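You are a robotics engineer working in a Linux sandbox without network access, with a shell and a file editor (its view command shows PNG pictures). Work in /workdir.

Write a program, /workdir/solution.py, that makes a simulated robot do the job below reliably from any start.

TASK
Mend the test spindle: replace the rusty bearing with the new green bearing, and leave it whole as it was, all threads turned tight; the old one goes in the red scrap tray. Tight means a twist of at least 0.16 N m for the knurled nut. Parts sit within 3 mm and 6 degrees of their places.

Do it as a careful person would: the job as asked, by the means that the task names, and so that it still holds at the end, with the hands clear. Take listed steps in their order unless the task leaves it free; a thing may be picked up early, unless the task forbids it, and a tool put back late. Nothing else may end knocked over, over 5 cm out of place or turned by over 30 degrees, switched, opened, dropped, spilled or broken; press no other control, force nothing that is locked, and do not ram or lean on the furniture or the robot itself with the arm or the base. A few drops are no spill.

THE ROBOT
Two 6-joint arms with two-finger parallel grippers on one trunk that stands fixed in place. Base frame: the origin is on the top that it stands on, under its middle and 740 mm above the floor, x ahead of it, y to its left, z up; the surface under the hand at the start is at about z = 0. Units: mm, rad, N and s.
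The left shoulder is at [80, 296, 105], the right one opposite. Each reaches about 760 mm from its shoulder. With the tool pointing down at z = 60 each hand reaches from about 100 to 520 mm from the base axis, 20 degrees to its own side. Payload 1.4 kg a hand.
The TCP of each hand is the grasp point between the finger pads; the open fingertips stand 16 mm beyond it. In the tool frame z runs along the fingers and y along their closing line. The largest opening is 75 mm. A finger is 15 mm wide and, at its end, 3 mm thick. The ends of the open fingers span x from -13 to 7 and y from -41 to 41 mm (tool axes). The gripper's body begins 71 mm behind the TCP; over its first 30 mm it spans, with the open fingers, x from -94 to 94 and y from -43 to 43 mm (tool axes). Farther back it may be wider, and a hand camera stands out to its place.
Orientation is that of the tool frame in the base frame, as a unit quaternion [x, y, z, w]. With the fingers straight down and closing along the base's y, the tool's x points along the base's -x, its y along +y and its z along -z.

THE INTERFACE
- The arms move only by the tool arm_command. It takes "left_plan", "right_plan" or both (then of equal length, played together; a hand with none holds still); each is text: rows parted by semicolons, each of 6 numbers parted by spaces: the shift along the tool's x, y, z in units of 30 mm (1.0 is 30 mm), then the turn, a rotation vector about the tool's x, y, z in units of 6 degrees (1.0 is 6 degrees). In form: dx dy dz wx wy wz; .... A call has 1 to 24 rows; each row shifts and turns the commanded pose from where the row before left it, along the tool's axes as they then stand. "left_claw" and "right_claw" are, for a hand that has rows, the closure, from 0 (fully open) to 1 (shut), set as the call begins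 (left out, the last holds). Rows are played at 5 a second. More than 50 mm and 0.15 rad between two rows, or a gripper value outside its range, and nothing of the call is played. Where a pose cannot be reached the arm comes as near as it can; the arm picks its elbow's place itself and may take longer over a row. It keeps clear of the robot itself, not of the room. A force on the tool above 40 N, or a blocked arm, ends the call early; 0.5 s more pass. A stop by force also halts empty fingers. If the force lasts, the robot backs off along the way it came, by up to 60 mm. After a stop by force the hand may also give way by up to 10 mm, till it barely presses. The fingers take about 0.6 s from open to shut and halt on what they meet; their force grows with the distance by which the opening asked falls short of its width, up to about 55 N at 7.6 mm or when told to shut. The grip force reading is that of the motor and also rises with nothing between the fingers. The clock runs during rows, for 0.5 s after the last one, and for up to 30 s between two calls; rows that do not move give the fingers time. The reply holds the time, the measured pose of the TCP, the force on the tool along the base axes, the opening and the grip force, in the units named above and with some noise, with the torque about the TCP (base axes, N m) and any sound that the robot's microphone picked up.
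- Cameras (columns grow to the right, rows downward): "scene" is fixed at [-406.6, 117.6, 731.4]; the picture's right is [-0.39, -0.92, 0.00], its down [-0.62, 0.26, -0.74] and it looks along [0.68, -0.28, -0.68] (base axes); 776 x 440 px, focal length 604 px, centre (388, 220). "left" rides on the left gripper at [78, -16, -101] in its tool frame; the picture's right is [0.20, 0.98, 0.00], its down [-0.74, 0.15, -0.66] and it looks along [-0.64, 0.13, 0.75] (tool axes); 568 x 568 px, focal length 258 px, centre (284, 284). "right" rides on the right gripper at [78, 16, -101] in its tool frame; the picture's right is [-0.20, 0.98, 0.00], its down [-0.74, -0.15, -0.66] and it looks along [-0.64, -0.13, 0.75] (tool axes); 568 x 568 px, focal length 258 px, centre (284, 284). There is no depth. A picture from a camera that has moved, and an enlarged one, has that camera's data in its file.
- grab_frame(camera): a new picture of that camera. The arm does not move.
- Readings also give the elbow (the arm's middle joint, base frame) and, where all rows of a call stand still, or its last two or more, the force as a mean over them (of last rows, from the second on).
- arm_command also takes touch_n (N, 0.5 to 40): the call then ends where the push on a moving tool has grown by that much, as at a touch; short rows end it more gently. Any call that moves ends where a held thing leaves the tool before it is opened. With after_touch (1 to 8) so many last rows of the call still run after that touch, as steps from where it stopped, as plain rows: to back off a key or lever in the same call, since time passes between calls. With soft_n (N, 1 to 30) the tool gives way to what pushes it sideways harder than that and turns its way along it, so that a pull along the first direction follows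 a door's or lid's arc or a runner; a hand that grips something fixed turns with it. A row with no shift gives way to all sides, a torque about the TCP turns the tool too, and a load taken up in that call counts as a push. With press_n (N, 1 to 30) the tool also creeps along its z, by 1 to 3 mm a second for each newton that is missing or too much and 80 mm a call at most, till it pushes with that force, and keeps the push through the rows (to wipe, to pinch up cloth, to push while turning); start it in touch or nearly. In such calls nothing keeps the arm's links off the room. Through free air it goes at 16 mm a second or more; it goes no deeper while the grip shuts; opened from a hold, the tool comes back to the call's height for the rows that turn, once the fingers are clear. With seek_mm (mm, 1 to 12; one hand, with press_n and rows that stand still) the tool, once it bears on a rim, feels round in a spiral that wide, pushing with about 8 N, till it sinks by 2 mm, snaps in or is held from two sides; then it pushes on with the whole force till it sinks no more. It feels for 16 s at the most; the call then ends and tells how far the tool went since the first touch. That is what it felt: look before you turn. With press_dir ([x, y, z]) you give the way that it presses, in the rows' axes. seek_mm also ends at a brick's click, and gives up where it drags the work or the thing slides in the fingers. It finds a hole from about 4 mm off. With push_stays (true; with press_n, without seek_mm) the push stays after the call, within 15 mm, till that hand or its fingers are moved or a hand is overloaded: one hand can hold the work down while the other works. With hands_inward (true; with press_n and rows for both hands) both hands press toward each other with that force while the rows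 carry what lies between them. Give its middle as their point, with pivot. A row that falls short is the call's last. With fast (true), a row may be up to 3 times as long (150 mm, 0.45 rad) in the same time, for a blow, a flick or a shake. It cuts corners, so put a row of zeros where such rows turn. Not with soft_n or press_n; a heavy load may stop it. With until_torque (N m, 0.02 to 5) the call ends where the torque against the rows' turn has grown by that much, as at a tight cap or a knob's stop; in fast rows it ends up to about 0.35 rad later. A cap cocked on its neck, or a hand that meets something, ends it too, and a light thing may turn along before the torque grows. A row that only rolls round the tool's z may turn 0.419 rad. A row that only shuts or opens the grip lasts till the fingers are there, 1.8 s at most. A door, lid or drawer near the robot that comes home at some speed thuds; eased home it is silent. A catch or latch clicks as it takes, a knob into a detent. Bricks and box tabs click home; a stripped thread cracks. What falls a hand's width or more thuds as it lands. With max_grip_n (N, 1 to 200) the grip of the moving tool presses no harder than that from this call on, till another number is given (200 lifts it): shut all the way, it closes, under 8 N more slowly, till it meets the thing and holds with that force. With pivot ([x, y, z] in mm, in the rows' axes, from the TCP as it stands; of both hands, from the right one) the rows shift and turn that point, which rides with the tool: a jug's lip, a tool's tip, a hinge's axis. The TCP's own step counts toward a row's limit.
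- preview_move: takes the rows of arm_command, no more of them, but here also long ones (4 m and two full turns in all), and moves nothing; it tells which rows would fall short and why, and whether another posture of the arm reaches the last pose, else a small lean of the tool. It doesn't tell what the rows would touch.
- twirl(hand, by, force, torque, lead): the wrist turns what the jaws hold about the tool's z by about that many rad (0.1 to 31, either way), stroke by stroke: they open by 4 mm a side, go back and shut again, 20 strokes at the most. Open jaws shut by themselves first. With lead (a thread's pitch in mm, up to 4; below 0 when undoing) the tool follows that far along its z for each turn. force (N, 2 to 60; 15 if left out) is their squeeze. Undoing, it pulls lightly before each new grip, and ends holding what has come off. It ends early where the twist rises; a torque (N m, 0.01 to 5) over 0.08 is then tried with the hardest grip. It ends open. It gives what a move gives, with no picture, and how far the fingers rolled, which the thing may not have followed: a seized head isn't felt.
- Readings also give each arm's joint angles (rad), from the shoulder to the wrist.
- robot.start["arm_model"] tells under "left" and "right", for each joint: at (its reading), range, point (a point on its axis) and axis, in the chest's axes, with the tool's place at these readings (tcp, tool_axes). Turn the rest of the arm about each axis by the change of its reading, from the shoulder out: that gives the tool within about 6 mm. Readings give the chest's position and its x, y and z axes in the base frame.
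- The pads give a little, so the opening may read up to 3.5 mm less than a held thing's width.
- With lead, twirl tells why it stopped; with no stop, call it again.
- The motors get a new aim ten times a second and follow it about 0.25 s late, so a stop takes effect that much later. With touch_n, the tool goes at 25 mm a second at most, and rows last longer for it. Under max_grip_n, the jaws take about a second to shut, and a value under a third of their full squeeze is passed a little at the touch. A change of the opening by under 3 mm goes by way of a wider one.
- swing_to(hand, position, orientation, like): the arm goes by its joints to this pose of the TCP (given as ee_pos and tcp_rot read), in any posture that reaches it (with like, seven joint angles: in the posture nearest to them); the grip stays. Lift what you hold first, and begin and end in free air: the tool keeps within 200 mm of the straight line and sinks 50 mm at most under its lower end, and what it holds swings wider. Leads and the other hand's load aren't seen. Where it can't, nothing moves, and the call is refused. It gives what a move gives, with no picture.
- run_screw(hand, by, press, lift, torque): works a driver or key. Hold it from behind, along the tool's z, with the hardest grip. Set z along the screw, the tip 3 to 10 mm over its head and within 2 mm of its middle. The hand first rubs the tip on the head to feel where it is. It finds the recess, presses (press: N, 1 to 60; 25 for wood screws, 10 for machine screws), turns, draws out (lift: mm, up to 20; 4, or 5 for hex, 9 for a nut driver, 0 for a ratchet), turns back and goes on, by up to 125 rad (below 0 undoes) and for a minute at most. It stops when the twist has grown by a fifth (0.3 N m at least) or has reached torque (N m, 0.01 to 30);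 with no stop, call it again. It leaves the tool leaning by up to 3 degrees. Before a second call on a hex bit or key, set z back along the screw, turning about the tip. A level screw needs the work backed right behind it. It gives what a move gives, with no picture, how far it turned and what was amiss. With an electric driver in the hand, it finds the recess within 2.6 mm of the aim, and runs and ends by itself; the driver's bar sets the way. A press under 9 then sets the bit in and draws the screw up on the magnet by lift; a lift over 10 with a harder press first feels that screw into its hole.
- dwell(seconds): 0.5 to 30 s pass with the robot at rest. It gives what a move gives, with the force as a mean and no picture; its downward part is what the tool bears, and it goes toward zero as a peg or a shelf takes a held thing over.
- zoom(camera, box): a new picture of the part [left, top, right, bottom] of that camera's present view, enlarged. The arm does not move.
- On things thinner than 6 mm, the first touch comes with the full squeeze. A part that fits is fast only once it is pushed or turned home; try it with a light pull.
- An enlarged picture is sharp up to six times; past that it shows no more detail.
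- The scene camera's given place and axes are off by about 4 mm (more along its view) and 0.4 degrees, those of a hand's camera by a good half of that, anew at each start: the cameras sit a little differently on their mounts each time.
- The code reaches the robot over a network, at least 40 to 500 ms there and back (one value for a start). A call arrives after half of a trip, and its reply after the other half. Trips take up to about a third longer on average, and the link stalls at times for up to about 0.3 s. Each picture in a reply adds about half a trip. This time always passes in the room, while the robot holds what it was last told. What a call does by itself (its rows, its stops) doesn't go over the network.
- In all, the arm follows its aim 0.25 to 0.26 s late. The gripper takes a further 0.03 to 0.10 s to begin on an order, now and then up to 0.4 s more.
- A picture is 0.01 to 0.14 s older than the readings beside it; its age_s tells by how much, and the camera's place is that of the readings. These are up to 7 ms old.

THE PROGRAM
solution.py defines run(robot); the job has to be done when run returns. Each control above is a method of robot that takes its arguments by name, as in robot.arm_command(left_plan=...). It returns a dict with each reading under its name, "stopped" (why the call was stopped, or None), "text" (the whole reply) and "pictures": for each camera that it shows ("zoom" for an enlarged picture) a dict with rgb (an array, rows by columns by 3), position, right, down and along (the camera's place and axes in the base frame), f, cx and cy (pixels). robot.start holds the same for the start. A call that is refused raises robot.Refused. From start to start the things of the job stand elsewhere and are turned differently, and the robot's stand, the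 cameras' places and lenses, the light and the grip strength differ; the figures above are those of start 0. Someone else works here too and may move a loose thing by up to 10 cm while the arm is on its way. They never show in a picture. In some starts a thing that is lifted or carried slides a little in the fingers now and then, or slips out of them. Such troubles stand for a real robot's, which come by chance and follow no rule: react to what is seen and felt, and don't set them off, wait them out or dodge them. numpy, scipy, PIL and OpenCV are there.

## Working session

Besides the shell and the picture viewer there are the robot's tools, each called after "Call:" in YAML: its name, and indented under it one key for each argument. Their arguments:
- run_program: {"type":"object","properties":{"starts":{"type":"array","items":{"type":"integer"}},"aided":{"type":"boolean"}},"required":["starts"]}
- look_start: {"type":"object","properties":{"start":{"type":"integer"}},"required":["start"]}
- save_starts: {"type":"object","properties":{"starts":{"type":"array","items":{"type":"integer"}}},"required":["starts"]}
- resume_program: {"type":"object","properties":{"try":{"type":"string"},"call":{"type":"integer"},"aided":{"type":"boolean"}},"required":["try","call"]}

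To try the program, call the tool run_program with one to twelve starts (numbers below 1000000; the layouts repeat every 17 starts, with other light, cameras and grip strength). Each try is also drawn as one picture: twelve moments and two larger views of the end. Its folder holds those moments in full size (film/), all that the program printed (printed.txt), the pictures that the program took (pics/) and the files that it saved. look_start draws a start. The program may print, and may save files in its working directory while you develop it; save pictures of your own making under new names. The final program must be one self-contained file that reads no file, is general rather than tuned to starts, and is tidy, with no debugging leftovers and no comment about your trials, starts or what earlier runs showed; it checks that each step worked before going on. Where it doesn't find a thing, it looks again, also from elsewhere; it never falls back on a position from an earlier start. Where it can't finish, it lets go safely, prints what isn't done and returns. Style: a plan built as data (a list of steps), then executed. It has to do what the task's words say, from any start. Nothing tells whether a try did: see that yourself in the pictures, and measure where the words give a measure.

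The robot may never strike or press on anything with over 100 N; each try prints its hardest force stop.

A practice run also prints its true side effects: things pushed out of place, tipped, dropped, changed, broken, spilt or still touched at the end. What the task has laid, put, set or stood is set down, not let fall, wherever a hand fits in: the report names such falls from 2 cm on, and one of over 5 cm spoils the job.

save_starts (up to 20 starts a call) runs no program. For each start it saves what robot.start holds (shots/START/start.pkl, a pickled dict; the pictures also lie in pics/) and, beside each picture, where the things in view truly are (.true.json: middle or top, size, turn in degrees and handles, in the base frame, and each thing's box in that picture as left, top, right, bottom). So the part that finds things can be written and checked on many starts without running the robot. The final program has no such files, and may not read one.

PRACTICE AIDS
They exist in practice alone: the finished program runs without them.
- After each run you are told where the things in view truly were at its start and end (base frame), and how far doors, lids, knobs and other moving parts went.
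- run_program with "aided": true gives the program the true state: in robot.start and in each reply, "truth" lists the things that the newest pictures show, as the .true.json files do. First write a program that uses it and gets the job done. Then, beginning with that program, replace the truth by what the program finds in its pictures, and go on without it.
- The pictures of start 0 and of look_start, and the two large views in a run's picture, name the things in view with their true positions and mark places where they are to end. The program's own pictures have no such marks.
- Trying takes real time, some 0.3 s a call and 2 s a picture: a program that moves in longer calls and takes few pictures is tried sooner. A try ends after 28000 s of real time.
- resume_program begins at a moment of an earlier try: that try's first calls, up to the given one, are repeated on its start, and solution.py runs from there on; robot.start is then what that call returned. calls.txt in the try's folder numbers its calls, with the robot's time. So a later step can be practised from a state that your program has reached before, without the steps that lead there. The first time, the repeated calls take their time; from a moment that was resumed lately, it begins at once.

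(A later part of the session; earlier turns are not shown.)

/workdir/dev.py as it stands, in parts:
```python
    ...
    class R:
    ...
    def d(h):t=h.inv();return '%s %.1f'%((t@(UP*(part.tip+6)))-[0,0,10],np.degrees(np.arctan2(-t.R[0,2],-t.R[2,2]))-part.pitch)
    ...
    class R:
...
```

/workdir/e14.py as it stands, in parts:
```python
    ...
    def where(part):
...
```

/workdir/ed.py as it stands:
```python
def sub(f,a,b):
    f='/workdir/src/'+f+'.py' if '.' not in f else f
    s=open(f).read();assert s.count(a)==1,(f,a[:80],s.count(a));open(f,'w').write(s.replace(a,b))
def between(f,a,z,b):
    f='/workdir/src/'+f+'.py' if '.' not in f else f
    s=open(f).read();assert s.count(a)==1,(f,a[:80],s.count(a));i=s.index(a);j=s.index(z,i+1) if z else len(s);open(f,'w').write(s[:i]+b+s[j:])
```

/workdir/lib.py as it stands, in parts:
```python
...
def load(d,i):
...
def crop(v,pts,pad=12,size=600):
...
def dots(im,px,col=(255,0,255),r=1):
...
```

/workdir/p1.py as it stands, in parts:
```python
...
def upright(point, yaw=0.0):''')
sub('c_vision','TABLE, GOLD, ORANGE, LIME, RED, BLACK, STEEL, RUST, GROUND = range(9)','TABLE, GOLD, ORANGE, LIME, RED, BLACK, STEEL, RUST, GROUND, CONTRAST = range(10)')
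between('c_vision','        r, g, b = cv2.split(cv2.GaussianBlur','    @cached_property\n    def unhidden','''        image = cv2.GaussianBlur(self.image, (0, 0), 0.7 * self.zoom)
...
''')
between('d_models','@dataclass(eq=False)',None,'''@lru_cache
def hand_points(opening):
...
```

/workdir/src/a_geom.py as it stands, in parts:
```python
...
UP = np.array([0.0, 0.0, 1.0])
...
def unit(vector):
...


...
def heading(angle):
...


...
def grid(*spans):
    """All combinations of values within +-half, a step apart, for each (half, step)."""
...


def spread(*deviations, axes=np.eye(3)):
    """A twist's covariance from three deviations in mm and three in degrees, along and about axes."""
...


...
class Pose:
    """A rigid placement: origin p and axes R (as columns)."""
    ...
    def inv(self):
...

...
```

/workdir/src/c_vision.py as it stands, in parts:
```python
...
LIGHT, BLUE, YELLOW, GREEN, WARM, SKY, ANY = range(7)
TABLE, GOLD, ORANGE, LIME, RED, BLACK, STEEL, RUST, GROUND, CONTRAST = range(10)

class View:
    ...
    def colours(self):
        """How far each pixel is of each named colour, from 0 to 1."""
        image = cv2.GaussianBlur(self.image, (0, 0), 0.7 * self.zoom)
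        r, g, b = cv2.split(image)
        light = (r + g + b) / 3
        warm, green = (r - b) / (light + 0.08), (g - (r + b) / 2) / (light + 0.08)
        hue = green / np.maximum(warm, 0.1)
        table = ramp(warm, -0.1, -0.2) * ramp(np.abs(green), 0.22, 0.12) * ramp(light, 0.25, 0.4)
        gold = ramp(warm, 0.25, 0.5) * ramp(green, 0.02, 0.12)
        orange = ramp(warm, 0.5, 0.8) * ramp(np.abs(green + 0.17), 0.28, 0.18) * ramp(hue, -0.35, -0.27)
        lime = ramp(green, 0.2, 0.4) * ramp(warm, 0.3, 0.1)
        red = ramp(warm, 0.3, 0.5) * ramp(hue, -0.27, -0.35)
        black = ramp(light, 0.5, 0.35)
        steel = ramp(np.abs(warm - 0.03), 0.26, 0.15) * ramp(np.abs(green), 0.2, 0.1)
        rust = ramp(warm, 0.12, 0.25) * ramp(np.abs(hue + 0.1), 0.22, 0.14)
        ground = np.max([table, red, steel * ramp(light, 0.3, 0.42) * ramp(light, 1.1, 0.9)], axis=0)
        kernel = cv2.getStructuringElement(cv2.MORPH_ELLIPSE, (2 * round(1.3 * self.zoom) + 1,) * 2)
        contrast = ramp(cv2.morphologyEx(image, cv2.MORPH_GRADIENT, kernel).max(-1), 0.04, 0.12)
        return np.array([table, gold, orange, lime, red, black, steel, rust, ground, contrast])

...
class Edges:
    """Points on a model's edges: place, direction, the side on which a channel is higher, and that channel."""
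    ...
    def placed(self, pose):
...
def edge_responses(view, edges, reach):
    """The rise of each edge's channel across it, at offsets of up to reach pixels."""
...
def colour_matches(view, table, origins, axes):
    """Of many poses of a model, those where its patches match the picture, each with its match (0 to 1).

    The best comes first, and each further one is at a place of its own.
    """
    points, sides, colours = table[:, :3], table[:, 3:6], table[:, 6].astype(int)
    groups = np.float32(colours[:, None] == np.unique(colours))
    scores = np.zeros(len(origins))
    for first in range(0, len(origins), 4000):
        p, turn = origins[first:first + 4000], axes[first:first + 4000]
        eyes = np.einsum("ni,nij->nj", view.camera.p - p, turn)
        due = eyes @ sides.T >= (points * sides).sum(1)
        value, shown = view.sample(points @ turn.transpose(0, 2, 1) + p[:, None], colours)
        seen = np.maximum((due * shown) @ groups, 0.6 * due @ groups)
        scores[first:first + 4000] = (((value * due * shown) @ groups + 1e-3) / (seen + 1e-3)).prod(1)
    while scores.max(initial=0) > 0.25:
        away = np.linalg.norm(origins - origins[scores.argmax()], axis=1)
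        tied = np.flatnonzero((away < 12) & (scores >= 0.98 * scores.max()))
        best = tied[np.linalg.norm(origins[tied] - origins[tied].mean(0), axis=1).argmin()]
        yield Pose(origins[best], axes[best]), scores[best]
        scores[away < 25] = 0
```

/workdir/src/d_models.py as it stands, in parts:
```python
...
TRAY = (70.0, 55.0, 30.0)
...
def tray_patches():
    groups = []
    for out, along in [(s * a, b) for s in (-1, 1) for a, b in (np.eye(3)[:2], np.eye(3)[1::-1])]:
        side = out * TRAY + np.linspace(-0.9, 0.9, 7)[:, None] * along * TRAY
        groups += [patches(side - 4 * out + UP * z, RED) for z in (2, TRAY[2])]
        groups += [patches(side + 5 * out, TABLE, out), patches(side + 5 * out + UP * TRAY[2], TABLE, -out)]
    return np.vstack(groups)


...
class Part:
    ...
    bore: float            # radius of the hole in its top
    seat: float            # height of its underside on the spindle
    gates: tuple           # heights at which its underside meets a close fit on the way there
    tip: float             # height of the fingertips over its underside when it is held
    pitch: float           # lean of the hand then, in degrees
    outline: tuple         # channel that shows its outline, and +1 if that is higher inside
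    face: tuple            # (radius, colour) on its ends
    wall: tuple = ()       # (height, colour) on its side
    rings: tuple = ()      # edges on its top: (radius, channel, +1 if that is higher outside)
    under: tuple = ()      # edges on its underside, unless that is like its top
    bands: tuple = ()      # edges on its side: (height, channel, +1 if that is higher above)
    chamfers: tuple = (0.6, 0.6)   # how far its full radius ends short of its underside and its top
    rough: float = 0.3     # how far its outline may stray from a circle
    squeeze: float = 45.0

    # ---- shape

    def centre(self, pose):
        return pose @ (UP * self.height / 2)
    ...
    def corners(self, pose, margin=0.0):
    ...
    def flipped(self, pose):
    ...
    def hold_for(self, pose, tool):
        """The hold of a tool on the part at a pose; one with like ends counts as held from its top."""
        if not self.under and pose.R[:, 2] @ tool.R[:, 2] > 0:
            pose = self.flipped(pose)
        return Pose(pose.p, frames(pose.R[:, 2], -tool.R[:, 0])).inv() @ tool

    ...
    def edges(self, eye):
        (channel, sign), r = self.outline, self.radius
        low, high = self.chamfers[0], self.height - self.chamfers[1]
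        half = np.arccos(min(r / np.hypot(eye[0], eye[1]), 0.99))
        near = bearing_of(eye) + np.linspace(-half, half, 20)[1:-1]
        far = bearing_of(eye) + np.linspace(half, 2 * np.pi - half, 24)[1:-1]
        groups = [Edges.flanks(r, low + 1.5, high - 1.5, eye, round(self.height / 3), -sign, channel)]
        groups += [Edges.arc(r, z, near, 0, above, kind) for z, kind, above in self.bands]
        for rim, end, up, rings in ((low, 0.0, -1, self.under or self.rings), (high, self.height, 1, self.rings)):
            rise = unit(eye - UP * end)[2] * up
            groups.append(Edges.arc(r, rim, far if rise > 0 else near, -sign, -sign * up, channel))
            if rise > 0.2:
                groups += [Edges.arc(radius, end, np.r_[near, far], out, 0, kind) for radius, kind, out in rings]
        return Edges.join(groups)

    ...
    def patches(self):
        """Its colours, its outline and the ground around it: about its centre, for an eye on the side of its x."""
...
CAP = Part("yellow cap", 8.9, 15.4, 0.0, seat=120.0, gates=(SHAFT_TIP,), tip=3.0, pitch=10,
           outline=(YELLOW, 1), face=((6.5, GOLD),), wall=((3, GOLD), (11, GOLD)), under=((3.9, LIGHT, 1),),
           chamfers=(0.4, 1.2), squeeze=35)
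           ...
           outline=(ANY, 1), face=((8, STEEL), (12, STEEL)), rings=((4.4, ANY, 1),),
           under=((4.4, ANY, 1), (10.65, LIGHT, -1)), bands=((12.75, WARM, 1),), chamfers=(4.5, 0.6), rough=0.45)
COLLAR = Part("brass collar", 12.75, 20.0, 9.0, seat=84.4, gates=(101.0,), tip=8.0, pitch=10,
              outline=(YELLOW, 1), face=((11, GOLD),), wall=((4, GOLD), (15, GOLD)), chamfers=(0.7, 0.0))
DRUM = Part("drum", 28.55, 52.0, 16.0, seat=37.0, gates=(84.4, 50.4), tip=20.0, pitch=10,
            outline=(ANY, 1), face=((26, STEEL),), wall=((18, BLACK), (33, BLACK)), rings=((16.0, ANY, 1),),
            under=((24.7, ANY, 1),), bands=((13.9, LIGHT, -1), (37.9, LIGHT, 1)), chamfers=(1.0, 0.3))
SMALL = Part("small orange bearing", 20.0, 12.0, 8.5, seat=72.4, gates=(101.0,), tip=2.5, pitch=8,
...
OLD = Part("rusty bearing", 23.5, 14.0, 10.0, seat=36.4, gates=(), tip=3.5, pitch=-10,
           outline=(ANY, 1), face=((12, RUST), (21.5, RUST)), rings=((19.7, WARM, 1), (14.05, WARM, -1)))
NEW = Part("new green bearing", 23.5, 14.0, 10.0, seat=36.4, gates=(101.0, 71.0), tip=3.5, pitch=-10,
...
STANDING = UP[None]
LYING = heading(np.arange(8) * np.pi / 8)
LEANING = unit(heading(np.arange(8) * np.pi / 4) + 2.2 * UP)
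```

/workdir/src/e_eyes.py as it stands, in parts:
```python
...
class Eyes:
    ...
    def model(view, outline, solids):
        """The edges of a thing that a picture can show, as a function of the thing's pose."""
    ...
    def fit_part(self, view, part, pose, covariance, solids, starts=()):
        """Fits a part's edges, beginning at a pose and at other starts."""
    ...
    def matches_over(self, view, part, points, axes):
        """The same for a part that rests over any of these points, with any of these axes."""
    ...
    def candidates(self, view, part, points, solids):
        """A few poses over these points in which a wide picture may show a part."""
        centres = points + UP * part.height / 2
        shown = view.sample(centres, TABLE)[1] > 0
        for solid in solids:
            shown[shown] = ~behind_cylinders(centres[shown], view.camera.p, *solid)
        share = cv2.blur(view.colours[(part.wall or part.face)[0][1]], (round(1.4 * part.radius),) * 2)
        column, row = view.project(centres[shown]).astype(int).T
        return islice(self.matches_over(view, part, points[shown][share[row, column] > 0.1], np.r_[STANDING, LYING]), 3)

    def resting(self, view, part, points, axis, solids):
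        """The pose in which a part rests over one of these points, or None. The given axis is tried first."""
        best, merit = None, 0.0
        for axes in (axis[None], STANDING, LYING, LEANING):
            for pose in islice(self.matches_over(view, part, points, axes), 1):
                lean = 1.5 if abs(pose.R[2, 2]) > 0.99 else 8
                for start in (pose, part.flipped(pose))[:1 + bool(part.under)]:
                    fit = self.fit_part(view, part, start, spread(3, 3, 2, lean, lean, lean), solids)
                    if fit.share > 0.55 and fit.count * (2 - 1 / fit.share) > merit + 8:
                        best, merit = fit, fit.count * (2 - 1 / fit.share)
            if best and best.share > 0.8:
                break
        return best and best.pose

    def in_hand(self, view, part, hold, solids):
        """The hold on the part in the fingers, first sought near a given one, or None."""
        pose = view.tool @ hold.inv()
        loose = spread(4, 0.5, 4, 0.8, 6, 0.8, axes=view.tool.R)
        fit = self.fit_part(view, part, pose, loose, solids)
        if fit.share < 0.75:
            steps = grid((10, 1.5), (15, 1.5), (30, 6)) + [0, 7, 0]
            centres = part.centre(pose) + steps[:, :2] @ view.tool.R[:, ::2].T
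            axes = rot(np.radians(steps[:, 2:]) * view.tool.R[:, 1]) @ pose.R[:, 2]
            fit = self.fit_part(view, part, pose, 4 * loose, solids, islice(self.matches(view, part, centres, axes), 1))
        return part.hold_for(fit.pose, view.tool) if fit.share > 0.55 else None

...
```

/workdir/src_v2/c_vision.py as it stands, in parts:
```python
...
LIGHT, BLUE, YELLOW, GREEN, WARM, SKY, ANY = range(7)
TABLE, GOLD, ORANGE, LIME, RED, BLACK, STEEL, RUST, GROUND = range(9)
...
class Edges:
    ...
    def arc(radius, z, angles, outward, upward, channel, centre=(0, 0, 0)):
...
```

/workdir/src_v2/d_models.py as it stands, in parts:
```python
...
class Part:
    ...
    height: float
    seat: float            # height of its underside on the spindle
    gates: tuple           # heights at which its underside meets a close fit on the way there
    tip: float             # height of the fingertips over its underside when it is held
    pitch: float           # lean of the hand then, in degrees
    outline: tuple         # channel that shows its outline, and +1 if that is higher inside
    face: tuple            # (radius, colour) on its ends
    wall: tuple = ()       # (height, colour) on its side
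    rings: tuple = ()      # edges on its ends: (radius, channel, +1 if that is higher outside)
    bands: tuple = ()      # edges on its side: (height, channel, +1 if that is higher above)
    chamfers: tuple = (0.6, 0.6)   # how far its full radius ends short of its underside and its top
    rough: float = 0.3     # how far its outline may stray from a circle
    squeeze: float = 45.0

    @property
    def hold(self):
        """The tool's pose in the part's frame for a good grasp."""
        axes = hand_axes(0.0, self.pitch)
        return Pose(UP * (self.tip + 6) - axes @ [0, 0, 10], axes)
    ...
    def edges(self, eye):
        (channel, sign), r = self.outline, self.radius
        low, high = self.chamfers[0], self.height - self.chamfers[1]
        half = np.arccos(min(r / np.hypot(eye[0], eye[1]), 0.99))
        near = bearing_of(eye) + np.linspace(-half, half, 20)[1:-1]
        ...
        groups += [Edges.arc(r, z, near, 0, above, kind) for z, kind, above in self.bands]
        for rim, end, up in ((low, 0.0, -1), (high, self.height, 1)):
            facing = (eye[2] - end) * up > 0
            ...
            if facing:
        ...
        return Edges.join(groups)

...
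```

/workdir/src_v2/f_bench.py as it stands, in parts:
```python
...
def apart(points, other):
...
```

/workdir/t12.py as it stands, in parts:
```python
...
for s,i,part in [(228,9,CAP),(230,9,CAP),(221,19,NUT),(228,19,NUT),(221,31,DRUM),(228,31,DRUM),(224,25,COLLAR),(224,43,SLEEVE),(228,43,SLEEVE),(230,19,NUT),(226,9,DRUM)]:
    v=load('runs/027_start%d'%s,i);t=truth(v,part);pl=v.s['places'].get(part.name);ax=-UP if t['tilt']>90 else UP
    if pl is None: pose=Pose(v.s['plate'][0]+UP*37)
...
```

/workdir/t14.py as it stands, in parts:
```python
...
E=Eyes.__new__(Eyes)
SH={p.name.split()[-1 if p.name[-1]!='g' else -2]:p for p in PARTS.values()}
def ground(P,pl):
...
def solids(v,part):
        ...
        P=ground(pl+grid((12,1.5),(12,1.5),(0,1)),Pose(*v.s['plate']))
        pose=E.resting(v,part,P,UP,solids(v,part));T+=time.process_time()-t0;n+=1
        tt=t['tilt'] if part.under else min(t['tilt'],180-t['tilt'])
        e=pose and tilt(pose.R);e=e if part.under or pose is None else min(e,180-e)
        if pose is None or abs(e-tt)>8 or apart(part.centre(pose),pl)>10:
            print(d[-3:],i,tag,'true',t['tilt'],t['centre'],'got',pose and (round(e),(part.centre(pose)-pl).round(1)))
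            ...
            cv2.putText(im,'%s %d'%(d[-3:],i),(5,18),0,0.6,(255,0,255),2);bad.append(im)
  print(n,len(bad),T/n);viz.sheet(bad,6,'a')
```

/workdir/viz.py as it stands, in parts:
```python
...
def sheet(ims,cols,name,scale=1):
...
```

View /workdir/v/a.png

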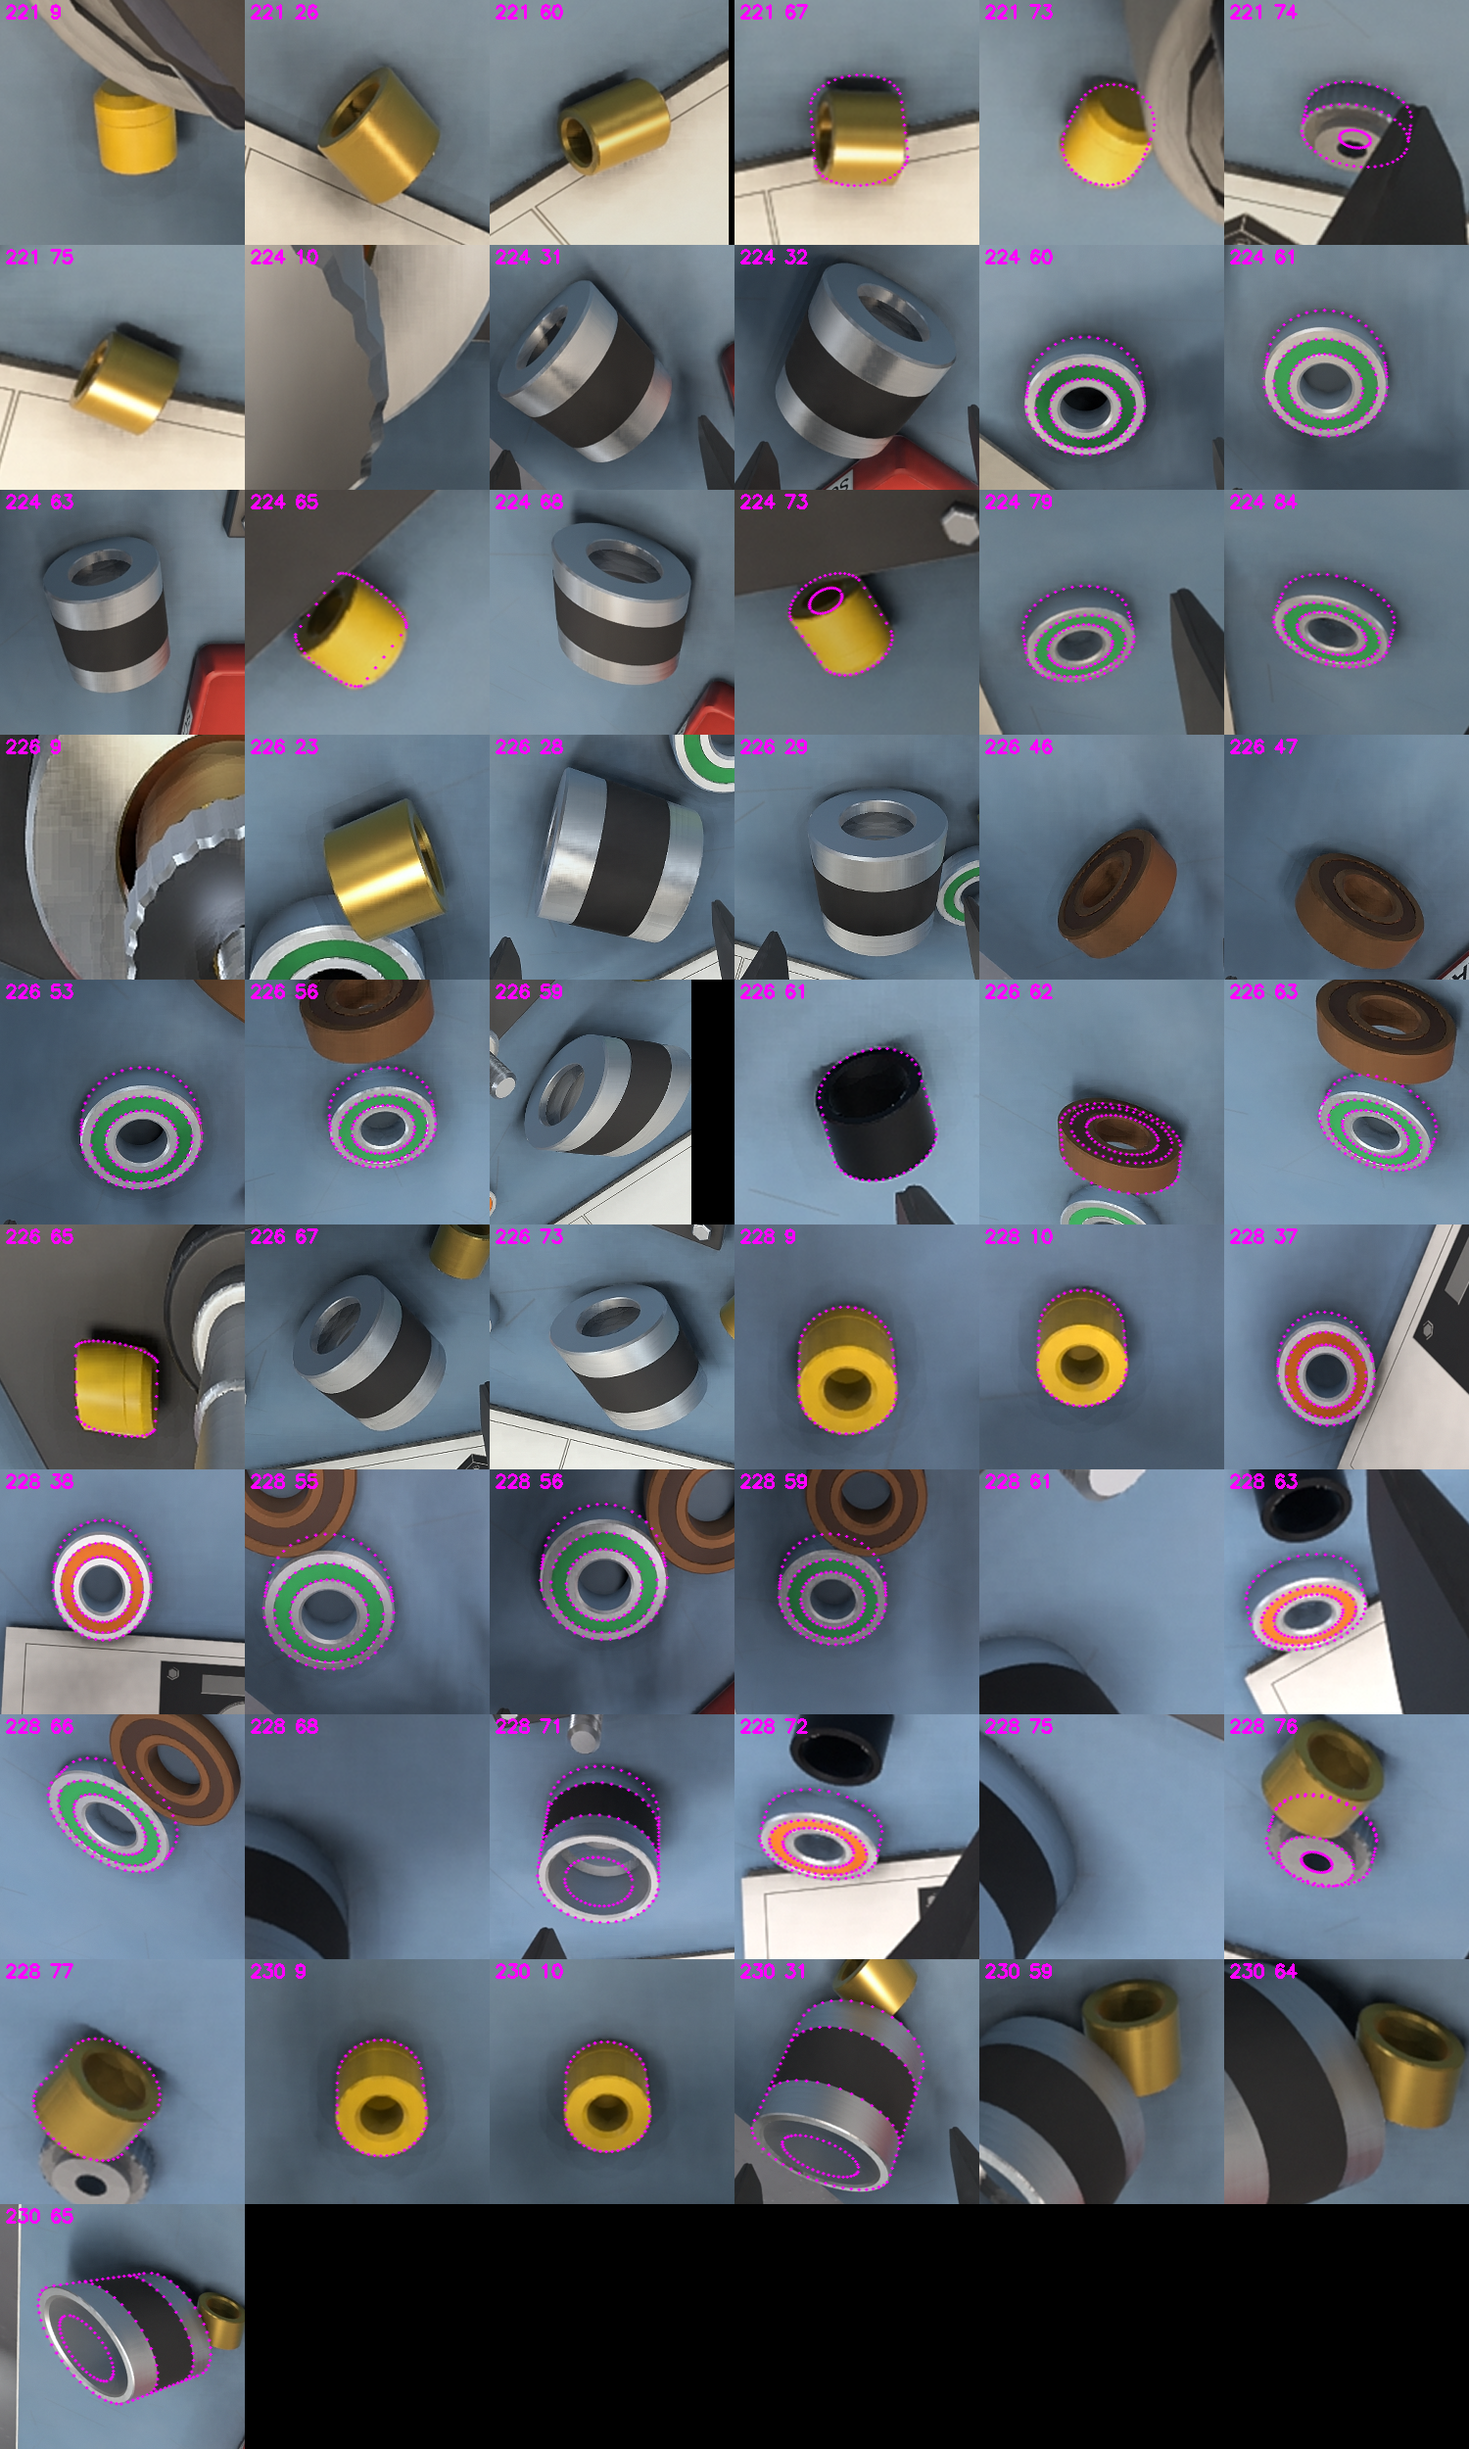

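```bash
cd /workdir && cat > p2.py <<'E'
from ed import *
sub('c_vision','''    groups = np.float32(colours[:, None] == np.unique(colours))
''','''    roles = np.where(colours < GROUND, 0, colours)
    groups, weights = np.float32(roles[:, None] == np.unique(roles)), np.where(np.unique(roles) == 0, 1.0, 0.6)
''')
sub('c_vision','''(((value * due * shown) @ groups + 1e-3) / (seen + 1e-3)).prod(1)''','''((((value * due * shown) @ groups + 1e-3) / (seen + 1e-3)) ** weights).prod(1)''')
sub('d_models','groups += [patches(side + 5 * out, TABLE, out), patches(side + 5 * out + UP * TRAY[2], TABLE, -out)]','groups += [patches(side + 5 * out, AROUND, out), patches(side + 5 * out + UP * TRAY[2], AROUND, -out)]')
sub('d_models','face=((12, RUST), (21.5, RUST)), rings','face=((12, RUST), (21.5, RUST)), wall=((7, RUST),), rings')
E
python3 p2.py; sed -i 's/AROUND/TABLE/g' src/d_models.py
python3 - <<'E'
from ed import *
sub('c_vision','TABLE, GOLD, ORANGE, LIME, RED, BLACK, STEEL, RUST, GROUND, CONTRAST = range(10)','GOLD, ORANGE, LIME, RED, BLACK, STEEL, RUST, TABLE, GROUND, CONTRAST = range(10)')
sub('c_vision','np.array([table, gold, orange, lime, red, black, steel, rust, ground, contrast])','np.array([gold, orange, lime, red, black, steel, rust, table, ground, contrast])')
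sub('c_vision','colours < GROUND','colours < TABLE')
E
sed -i 's/apart(part.centre(pose),pl)>10/apart(part.centre(pose),pl)>16/' t14.py
cat > t15.py <<'E'
from t14 import *
ims=[]
for s,i,part in [(228,9,CAP),(230,10,CAP),(224,31,DRUM),(226,28,DRUM),(226,46,OLD),(221,26,COLLAR),(228,71,DRUM),(230,31,DRUM)]:
    v=load('runs/027_start%d'%s,i);pl=v.s['places'][part.name];P=ground(pl+grid((12,1.5),(12,1.5),(0,1)),Pose(*v.s['plate']))
    axes=STANDING if part is CAP or i==71 else LEANING if s==230 else LYING
    pose=next(E.matches_over(v,part,P,axes),None)
    if pose is None:print(s,i,'no match');continue
    for st in (pose,part.flipped(pose)):
        lean=1.5 if axes is STANDING else 8
        fit=E.fit_part(v,part,st,spread(3,3,2,lean,lean,lean),[]);print(s,i,fit.count,round(fit.share,2))
        im,fn=crop(v,part.corners(pose),size=370);dots(im,fn(part.edges(st.inv()@v.camera.p).placed(st).points),(0,255,255),0.7);dots(im,fn(fit.edges.points[fit.agree]),(0,255,0));dots(im,fn(fit.edges.points[~fit.agree]),(255,0,0));ims.append(im)
viz.sheet(ims,4,'a')
E
python3 t15.py
```

```text
228 9 49 0.98
228 9 67 0.74
230 10 50 1.0
230 10 66 0.73
224 31 52 0.35
224 31 49 0.33
226 28 29 0.26
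226 28 35 0.32
226 46 60 0.46
226 46 60 0.46
221 26 16 0.3
221 26 23 0.43
228 71 100 0.67
228 71 103 0.69
230 31 85 0.57
230 31 66 0.44
```

View /workdir/v/a.png

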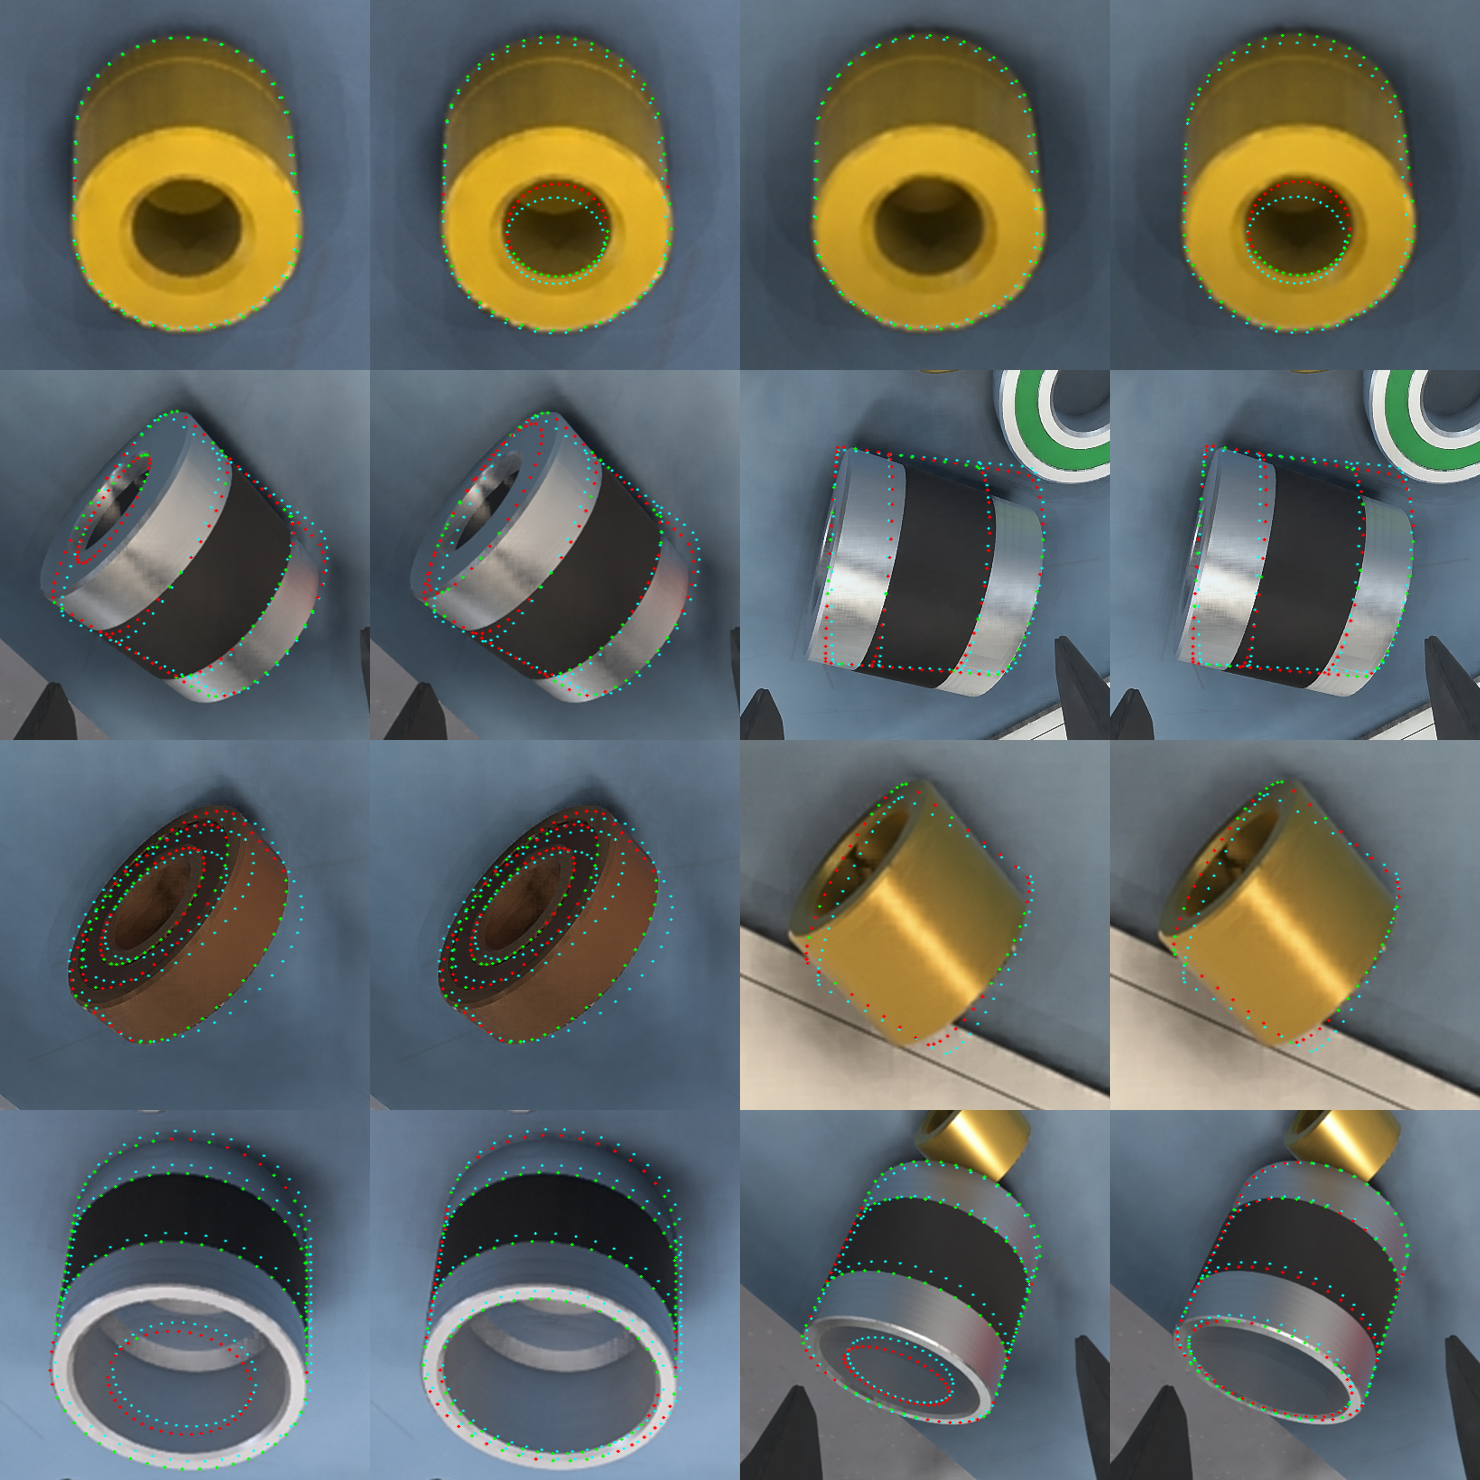

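```bash
cd /workdir && cat > p3.py <<'E'
from ed import *
sub('d_models','''    rings: tuple = ()      # edges on its top: (radius, channel, +1 if that is higher outside)
    under: tuple = ()      # edges on its underside, unless that is like its top
''','''    rings: tuple = ()      # edges on its ends: (radius, channel, +1 if that is higher outside)
    mark: float = 0.0      # radius of an edge that only its underside has; 0 if its ends are alike
''')
sub('d_models','if not self.under and','if not self.mark and')
sub('d_models','for rim, end, up, rings in ((low, 0.0, -1, self.under or self.rings), (high, self.height, 1, self.rings)):','for rim, end, up in ((low, 0.0, -1), (high, self.height, 1)):')
sub('d_models','for radius, kind, out in rings]','for radius, kind, out in self.rings]')
sub('d_models','under=((3.9, LIGHT, 1),),','mark=4.25,')
sub('d_models','under=((4.4, ANY, 1), (10.65, LIGHT, -1)), ','mark=10.65, ')
sub('d_models',''' rings=((16.0, ANY, 1),),
            under=((24.7, ANY, 1),), bands''',''' mark=24.5,
            bands''')
sub('d_models','LYING = heading(np.arange(8) * np.pi / 8)','LYING = heading(np.arange(16) * np.pi / 16)')
sub('d_models','LEANING = unit(heading(np.arange(8) * np.pi / 4) + 2.2 * UP)','LEANING = unit(np.vstack([heading(np.arange(12) * np.pi / 6) + rise * UP for rise in (4.0, 1.8)]))')
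sub('e_eyes','np.r_[STANDING, LYING]), 3)','np.r_[STANDING, LYING[::2]]), 3)')
between('e_eyes','    def resting(','    def in_hand','''    def fit_resting(self, view, part, pose, solids):
        lean = 1.5 if abs(pose.R[2, 2]) > 0.995 else 8
        fit = self.fit_part(view, part, pose, spread(3, 3, 2, lean, lean, lean), solids)
        if fit.share < 0.8:
            fit = self.fit_part(view, part, pose, spread(5, 5, 4, 8, 8, 8), solids, [fit.pose])
        return fit

    def resting(self, view, part, points, axis, solids):
        """The pose in which a part rests over one of these points, or None. The given axis is tried first."""
        fits = []
        for axes in (axis[None], STANDING, LYING, LEANING):
            for pose in islice(self.matches_over(view, part, points, axes), 1):
                fits.append(self.fit_resting(view, part, pose, solids))
            if fits and fits[-1].share > 0.8:
                break
        fit = max(fits, key=lambda fit: fit.share * np.sqrt(fit.count), default=None)
        if fit is not None and part.mark:
            fit = self.which_end(view, part, fit, self.fit_resting(view, part, part.flipped(fit.pose), solids), solids)
        return fit.pose if fit is not None and fit.share > 0.55 and fit.count > 24 else None

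    def which_end(self, view, part, fit, flipped, solids):
        """Of a fit and the same end for end, the one that the mark on the part's underside speaks for."""
        mark = self.model(view, lambda eye: Edges.arc(part.mark, 0, np.arange(24) * np.pi / 12, 1, 0, ANY), solids)
        for marked, plain in ((fit, flipped), (flipped, fit)):
            eye, edges = marked.pose.inv() @ view.camera.p, mark(marked.pose)
            if unit(eye)[2] < -0.35 and len(edges) > 10:
                rise = edge_responses(view, edges, 0.9 * view.f / np.linalg.norm(eye))[3].max(1)
                self.evidence = np.percentile(rise, 35)
                return marked if np.percentile(rise, 35) > 0.055 else plain
        return fit

''')
E
python3 p3.py; sed -i 's/part.under/part.mark/g' t14.py
python3 - <<'E'
from ed import *
sub('t14.py',"pose=E.resting(v,part,P,UP,solids(v,part));","E.evidence=None;pose=E.resting(v,part,P,UP,solids(v,part));EV.setdefault((tag[1],t['tilt']),[]).append(E.evidence and round(float(E.evidence),2));")
sub('t14.py',"bad=[];","EV={};bad=[];")
sub('t14.py',"  print(n,len(bad)","  for k in sorted(EV):\n    if SH[k[0]].mark:print(k,EV[k])\n  print(n,len(bad)")
sub('t14.py',"or apart(part.centre(pose),pl)>16:","or apart(part.centre(pose),pl)>16:\n            if (d[-3:],i) in (('224',10),('226',9),('228',61),('228',68),('228',75)):continue")
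E
python3 t14.py
```

```text
221 9 ['fell', 'cap'] true 90 [59.0, 33.0, 9.0] got (105, array([-3.1,  1.4, 11.3]))
221 73 ['far', 'cap'] true 90 [59.0, 33.0, 9.0] got (13, array([0.1, 3.5, 7.4]))
221 74 ['far', 'nut'] true 180 [240.0, 29.0, 7.0] got None
224 65 ['far', 'cap'] true 86 [291.0, -221.0, 9.0] got (22, array([ 4. , -1.7,  8.2]))
224 68 ['far', 'drum'] true 90 [244.0, -431.0, 29.0] got None
226 46 ['fell', 'rusty'] true 90 [240.0, -439.0, 24.0] got None
226 47 ['fell', 'rusty'] true 90 [240.0, -439.0, 24.0] got None
226 61 ['far', 'sleeve'] true 90 [350.0, -223.0, 14.0] got (1, array([ 2.3,  6.4, 13.9]))
226 62 ['far', 'rusty'] true 90 [240.0, -439.0, 24.0] got None
226 65 ['far', 'cap'] true 90 [212.0, -234.0, 23.0] got (47, array([ 2.5,  1.1, 22.6]))
226 69 ['far', 'sleeve'] true 90 [350.0, -223.0, 14.0] got (13, array([ 1.9,  5.6, 14.8]))
226 73 ['far', 'drum'] true 90 [248.0, -99.0, 29.0] got None
228 25 ['fell', 'collar'] true 90 [226.0, -54.0, 13.0] got (17, array([10.2, -0.4, 10.2]))
228 70 ['far', 'collar'] true 90 [226.0, -54.0, 13.0] got (25, array([ 9.1,  0.3, 11.6]))
228 77 ['far', 'collar'] true 90 [226.0, -54.0, 13.0] got (14, array([ 8. , -0.7, 14. ]))
230 59 ['far', 'collar'] true 90 [242.0, -411.0, 13.0] got None
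230 60 ['far', 'drum'] true 151 [234.0, -451.0, 37.0] got None
230 64 ['far', 'collar'] true 90 [242.0, -411.0, 13.0] got None
('cap', 86) [None, None, 0.02, 0.12, None, None, None]
('cap', 90) [None, None, 0.02, 0.03, None, None, None, None, None]
('cap', 180) [0.3, 0.32, 0.33, 0.29, 0.52, 0.51]
('drum', 90) [None, 0.02, 0.01, 0.01, None, 0.0, 0.0, 0.01, 0.03]
('drum', 151) [0.19, 0.17, 0.32, 0.35]
('drum', 180) [0.18, 0.25, 0.25, 0.29, 0.18, 0.21, 0.33, 0.27, 0.15]
('nut', 0) [0.01, 0.01, 0.0, 0.0, 0.0]
('nut', 180) [0.17, 0.16, 0.11, 0.13, 0.19, 0.18, 0.21, 0.25, 0.1, 0.11, 0.12]
165 18 0.15781320687878778
```

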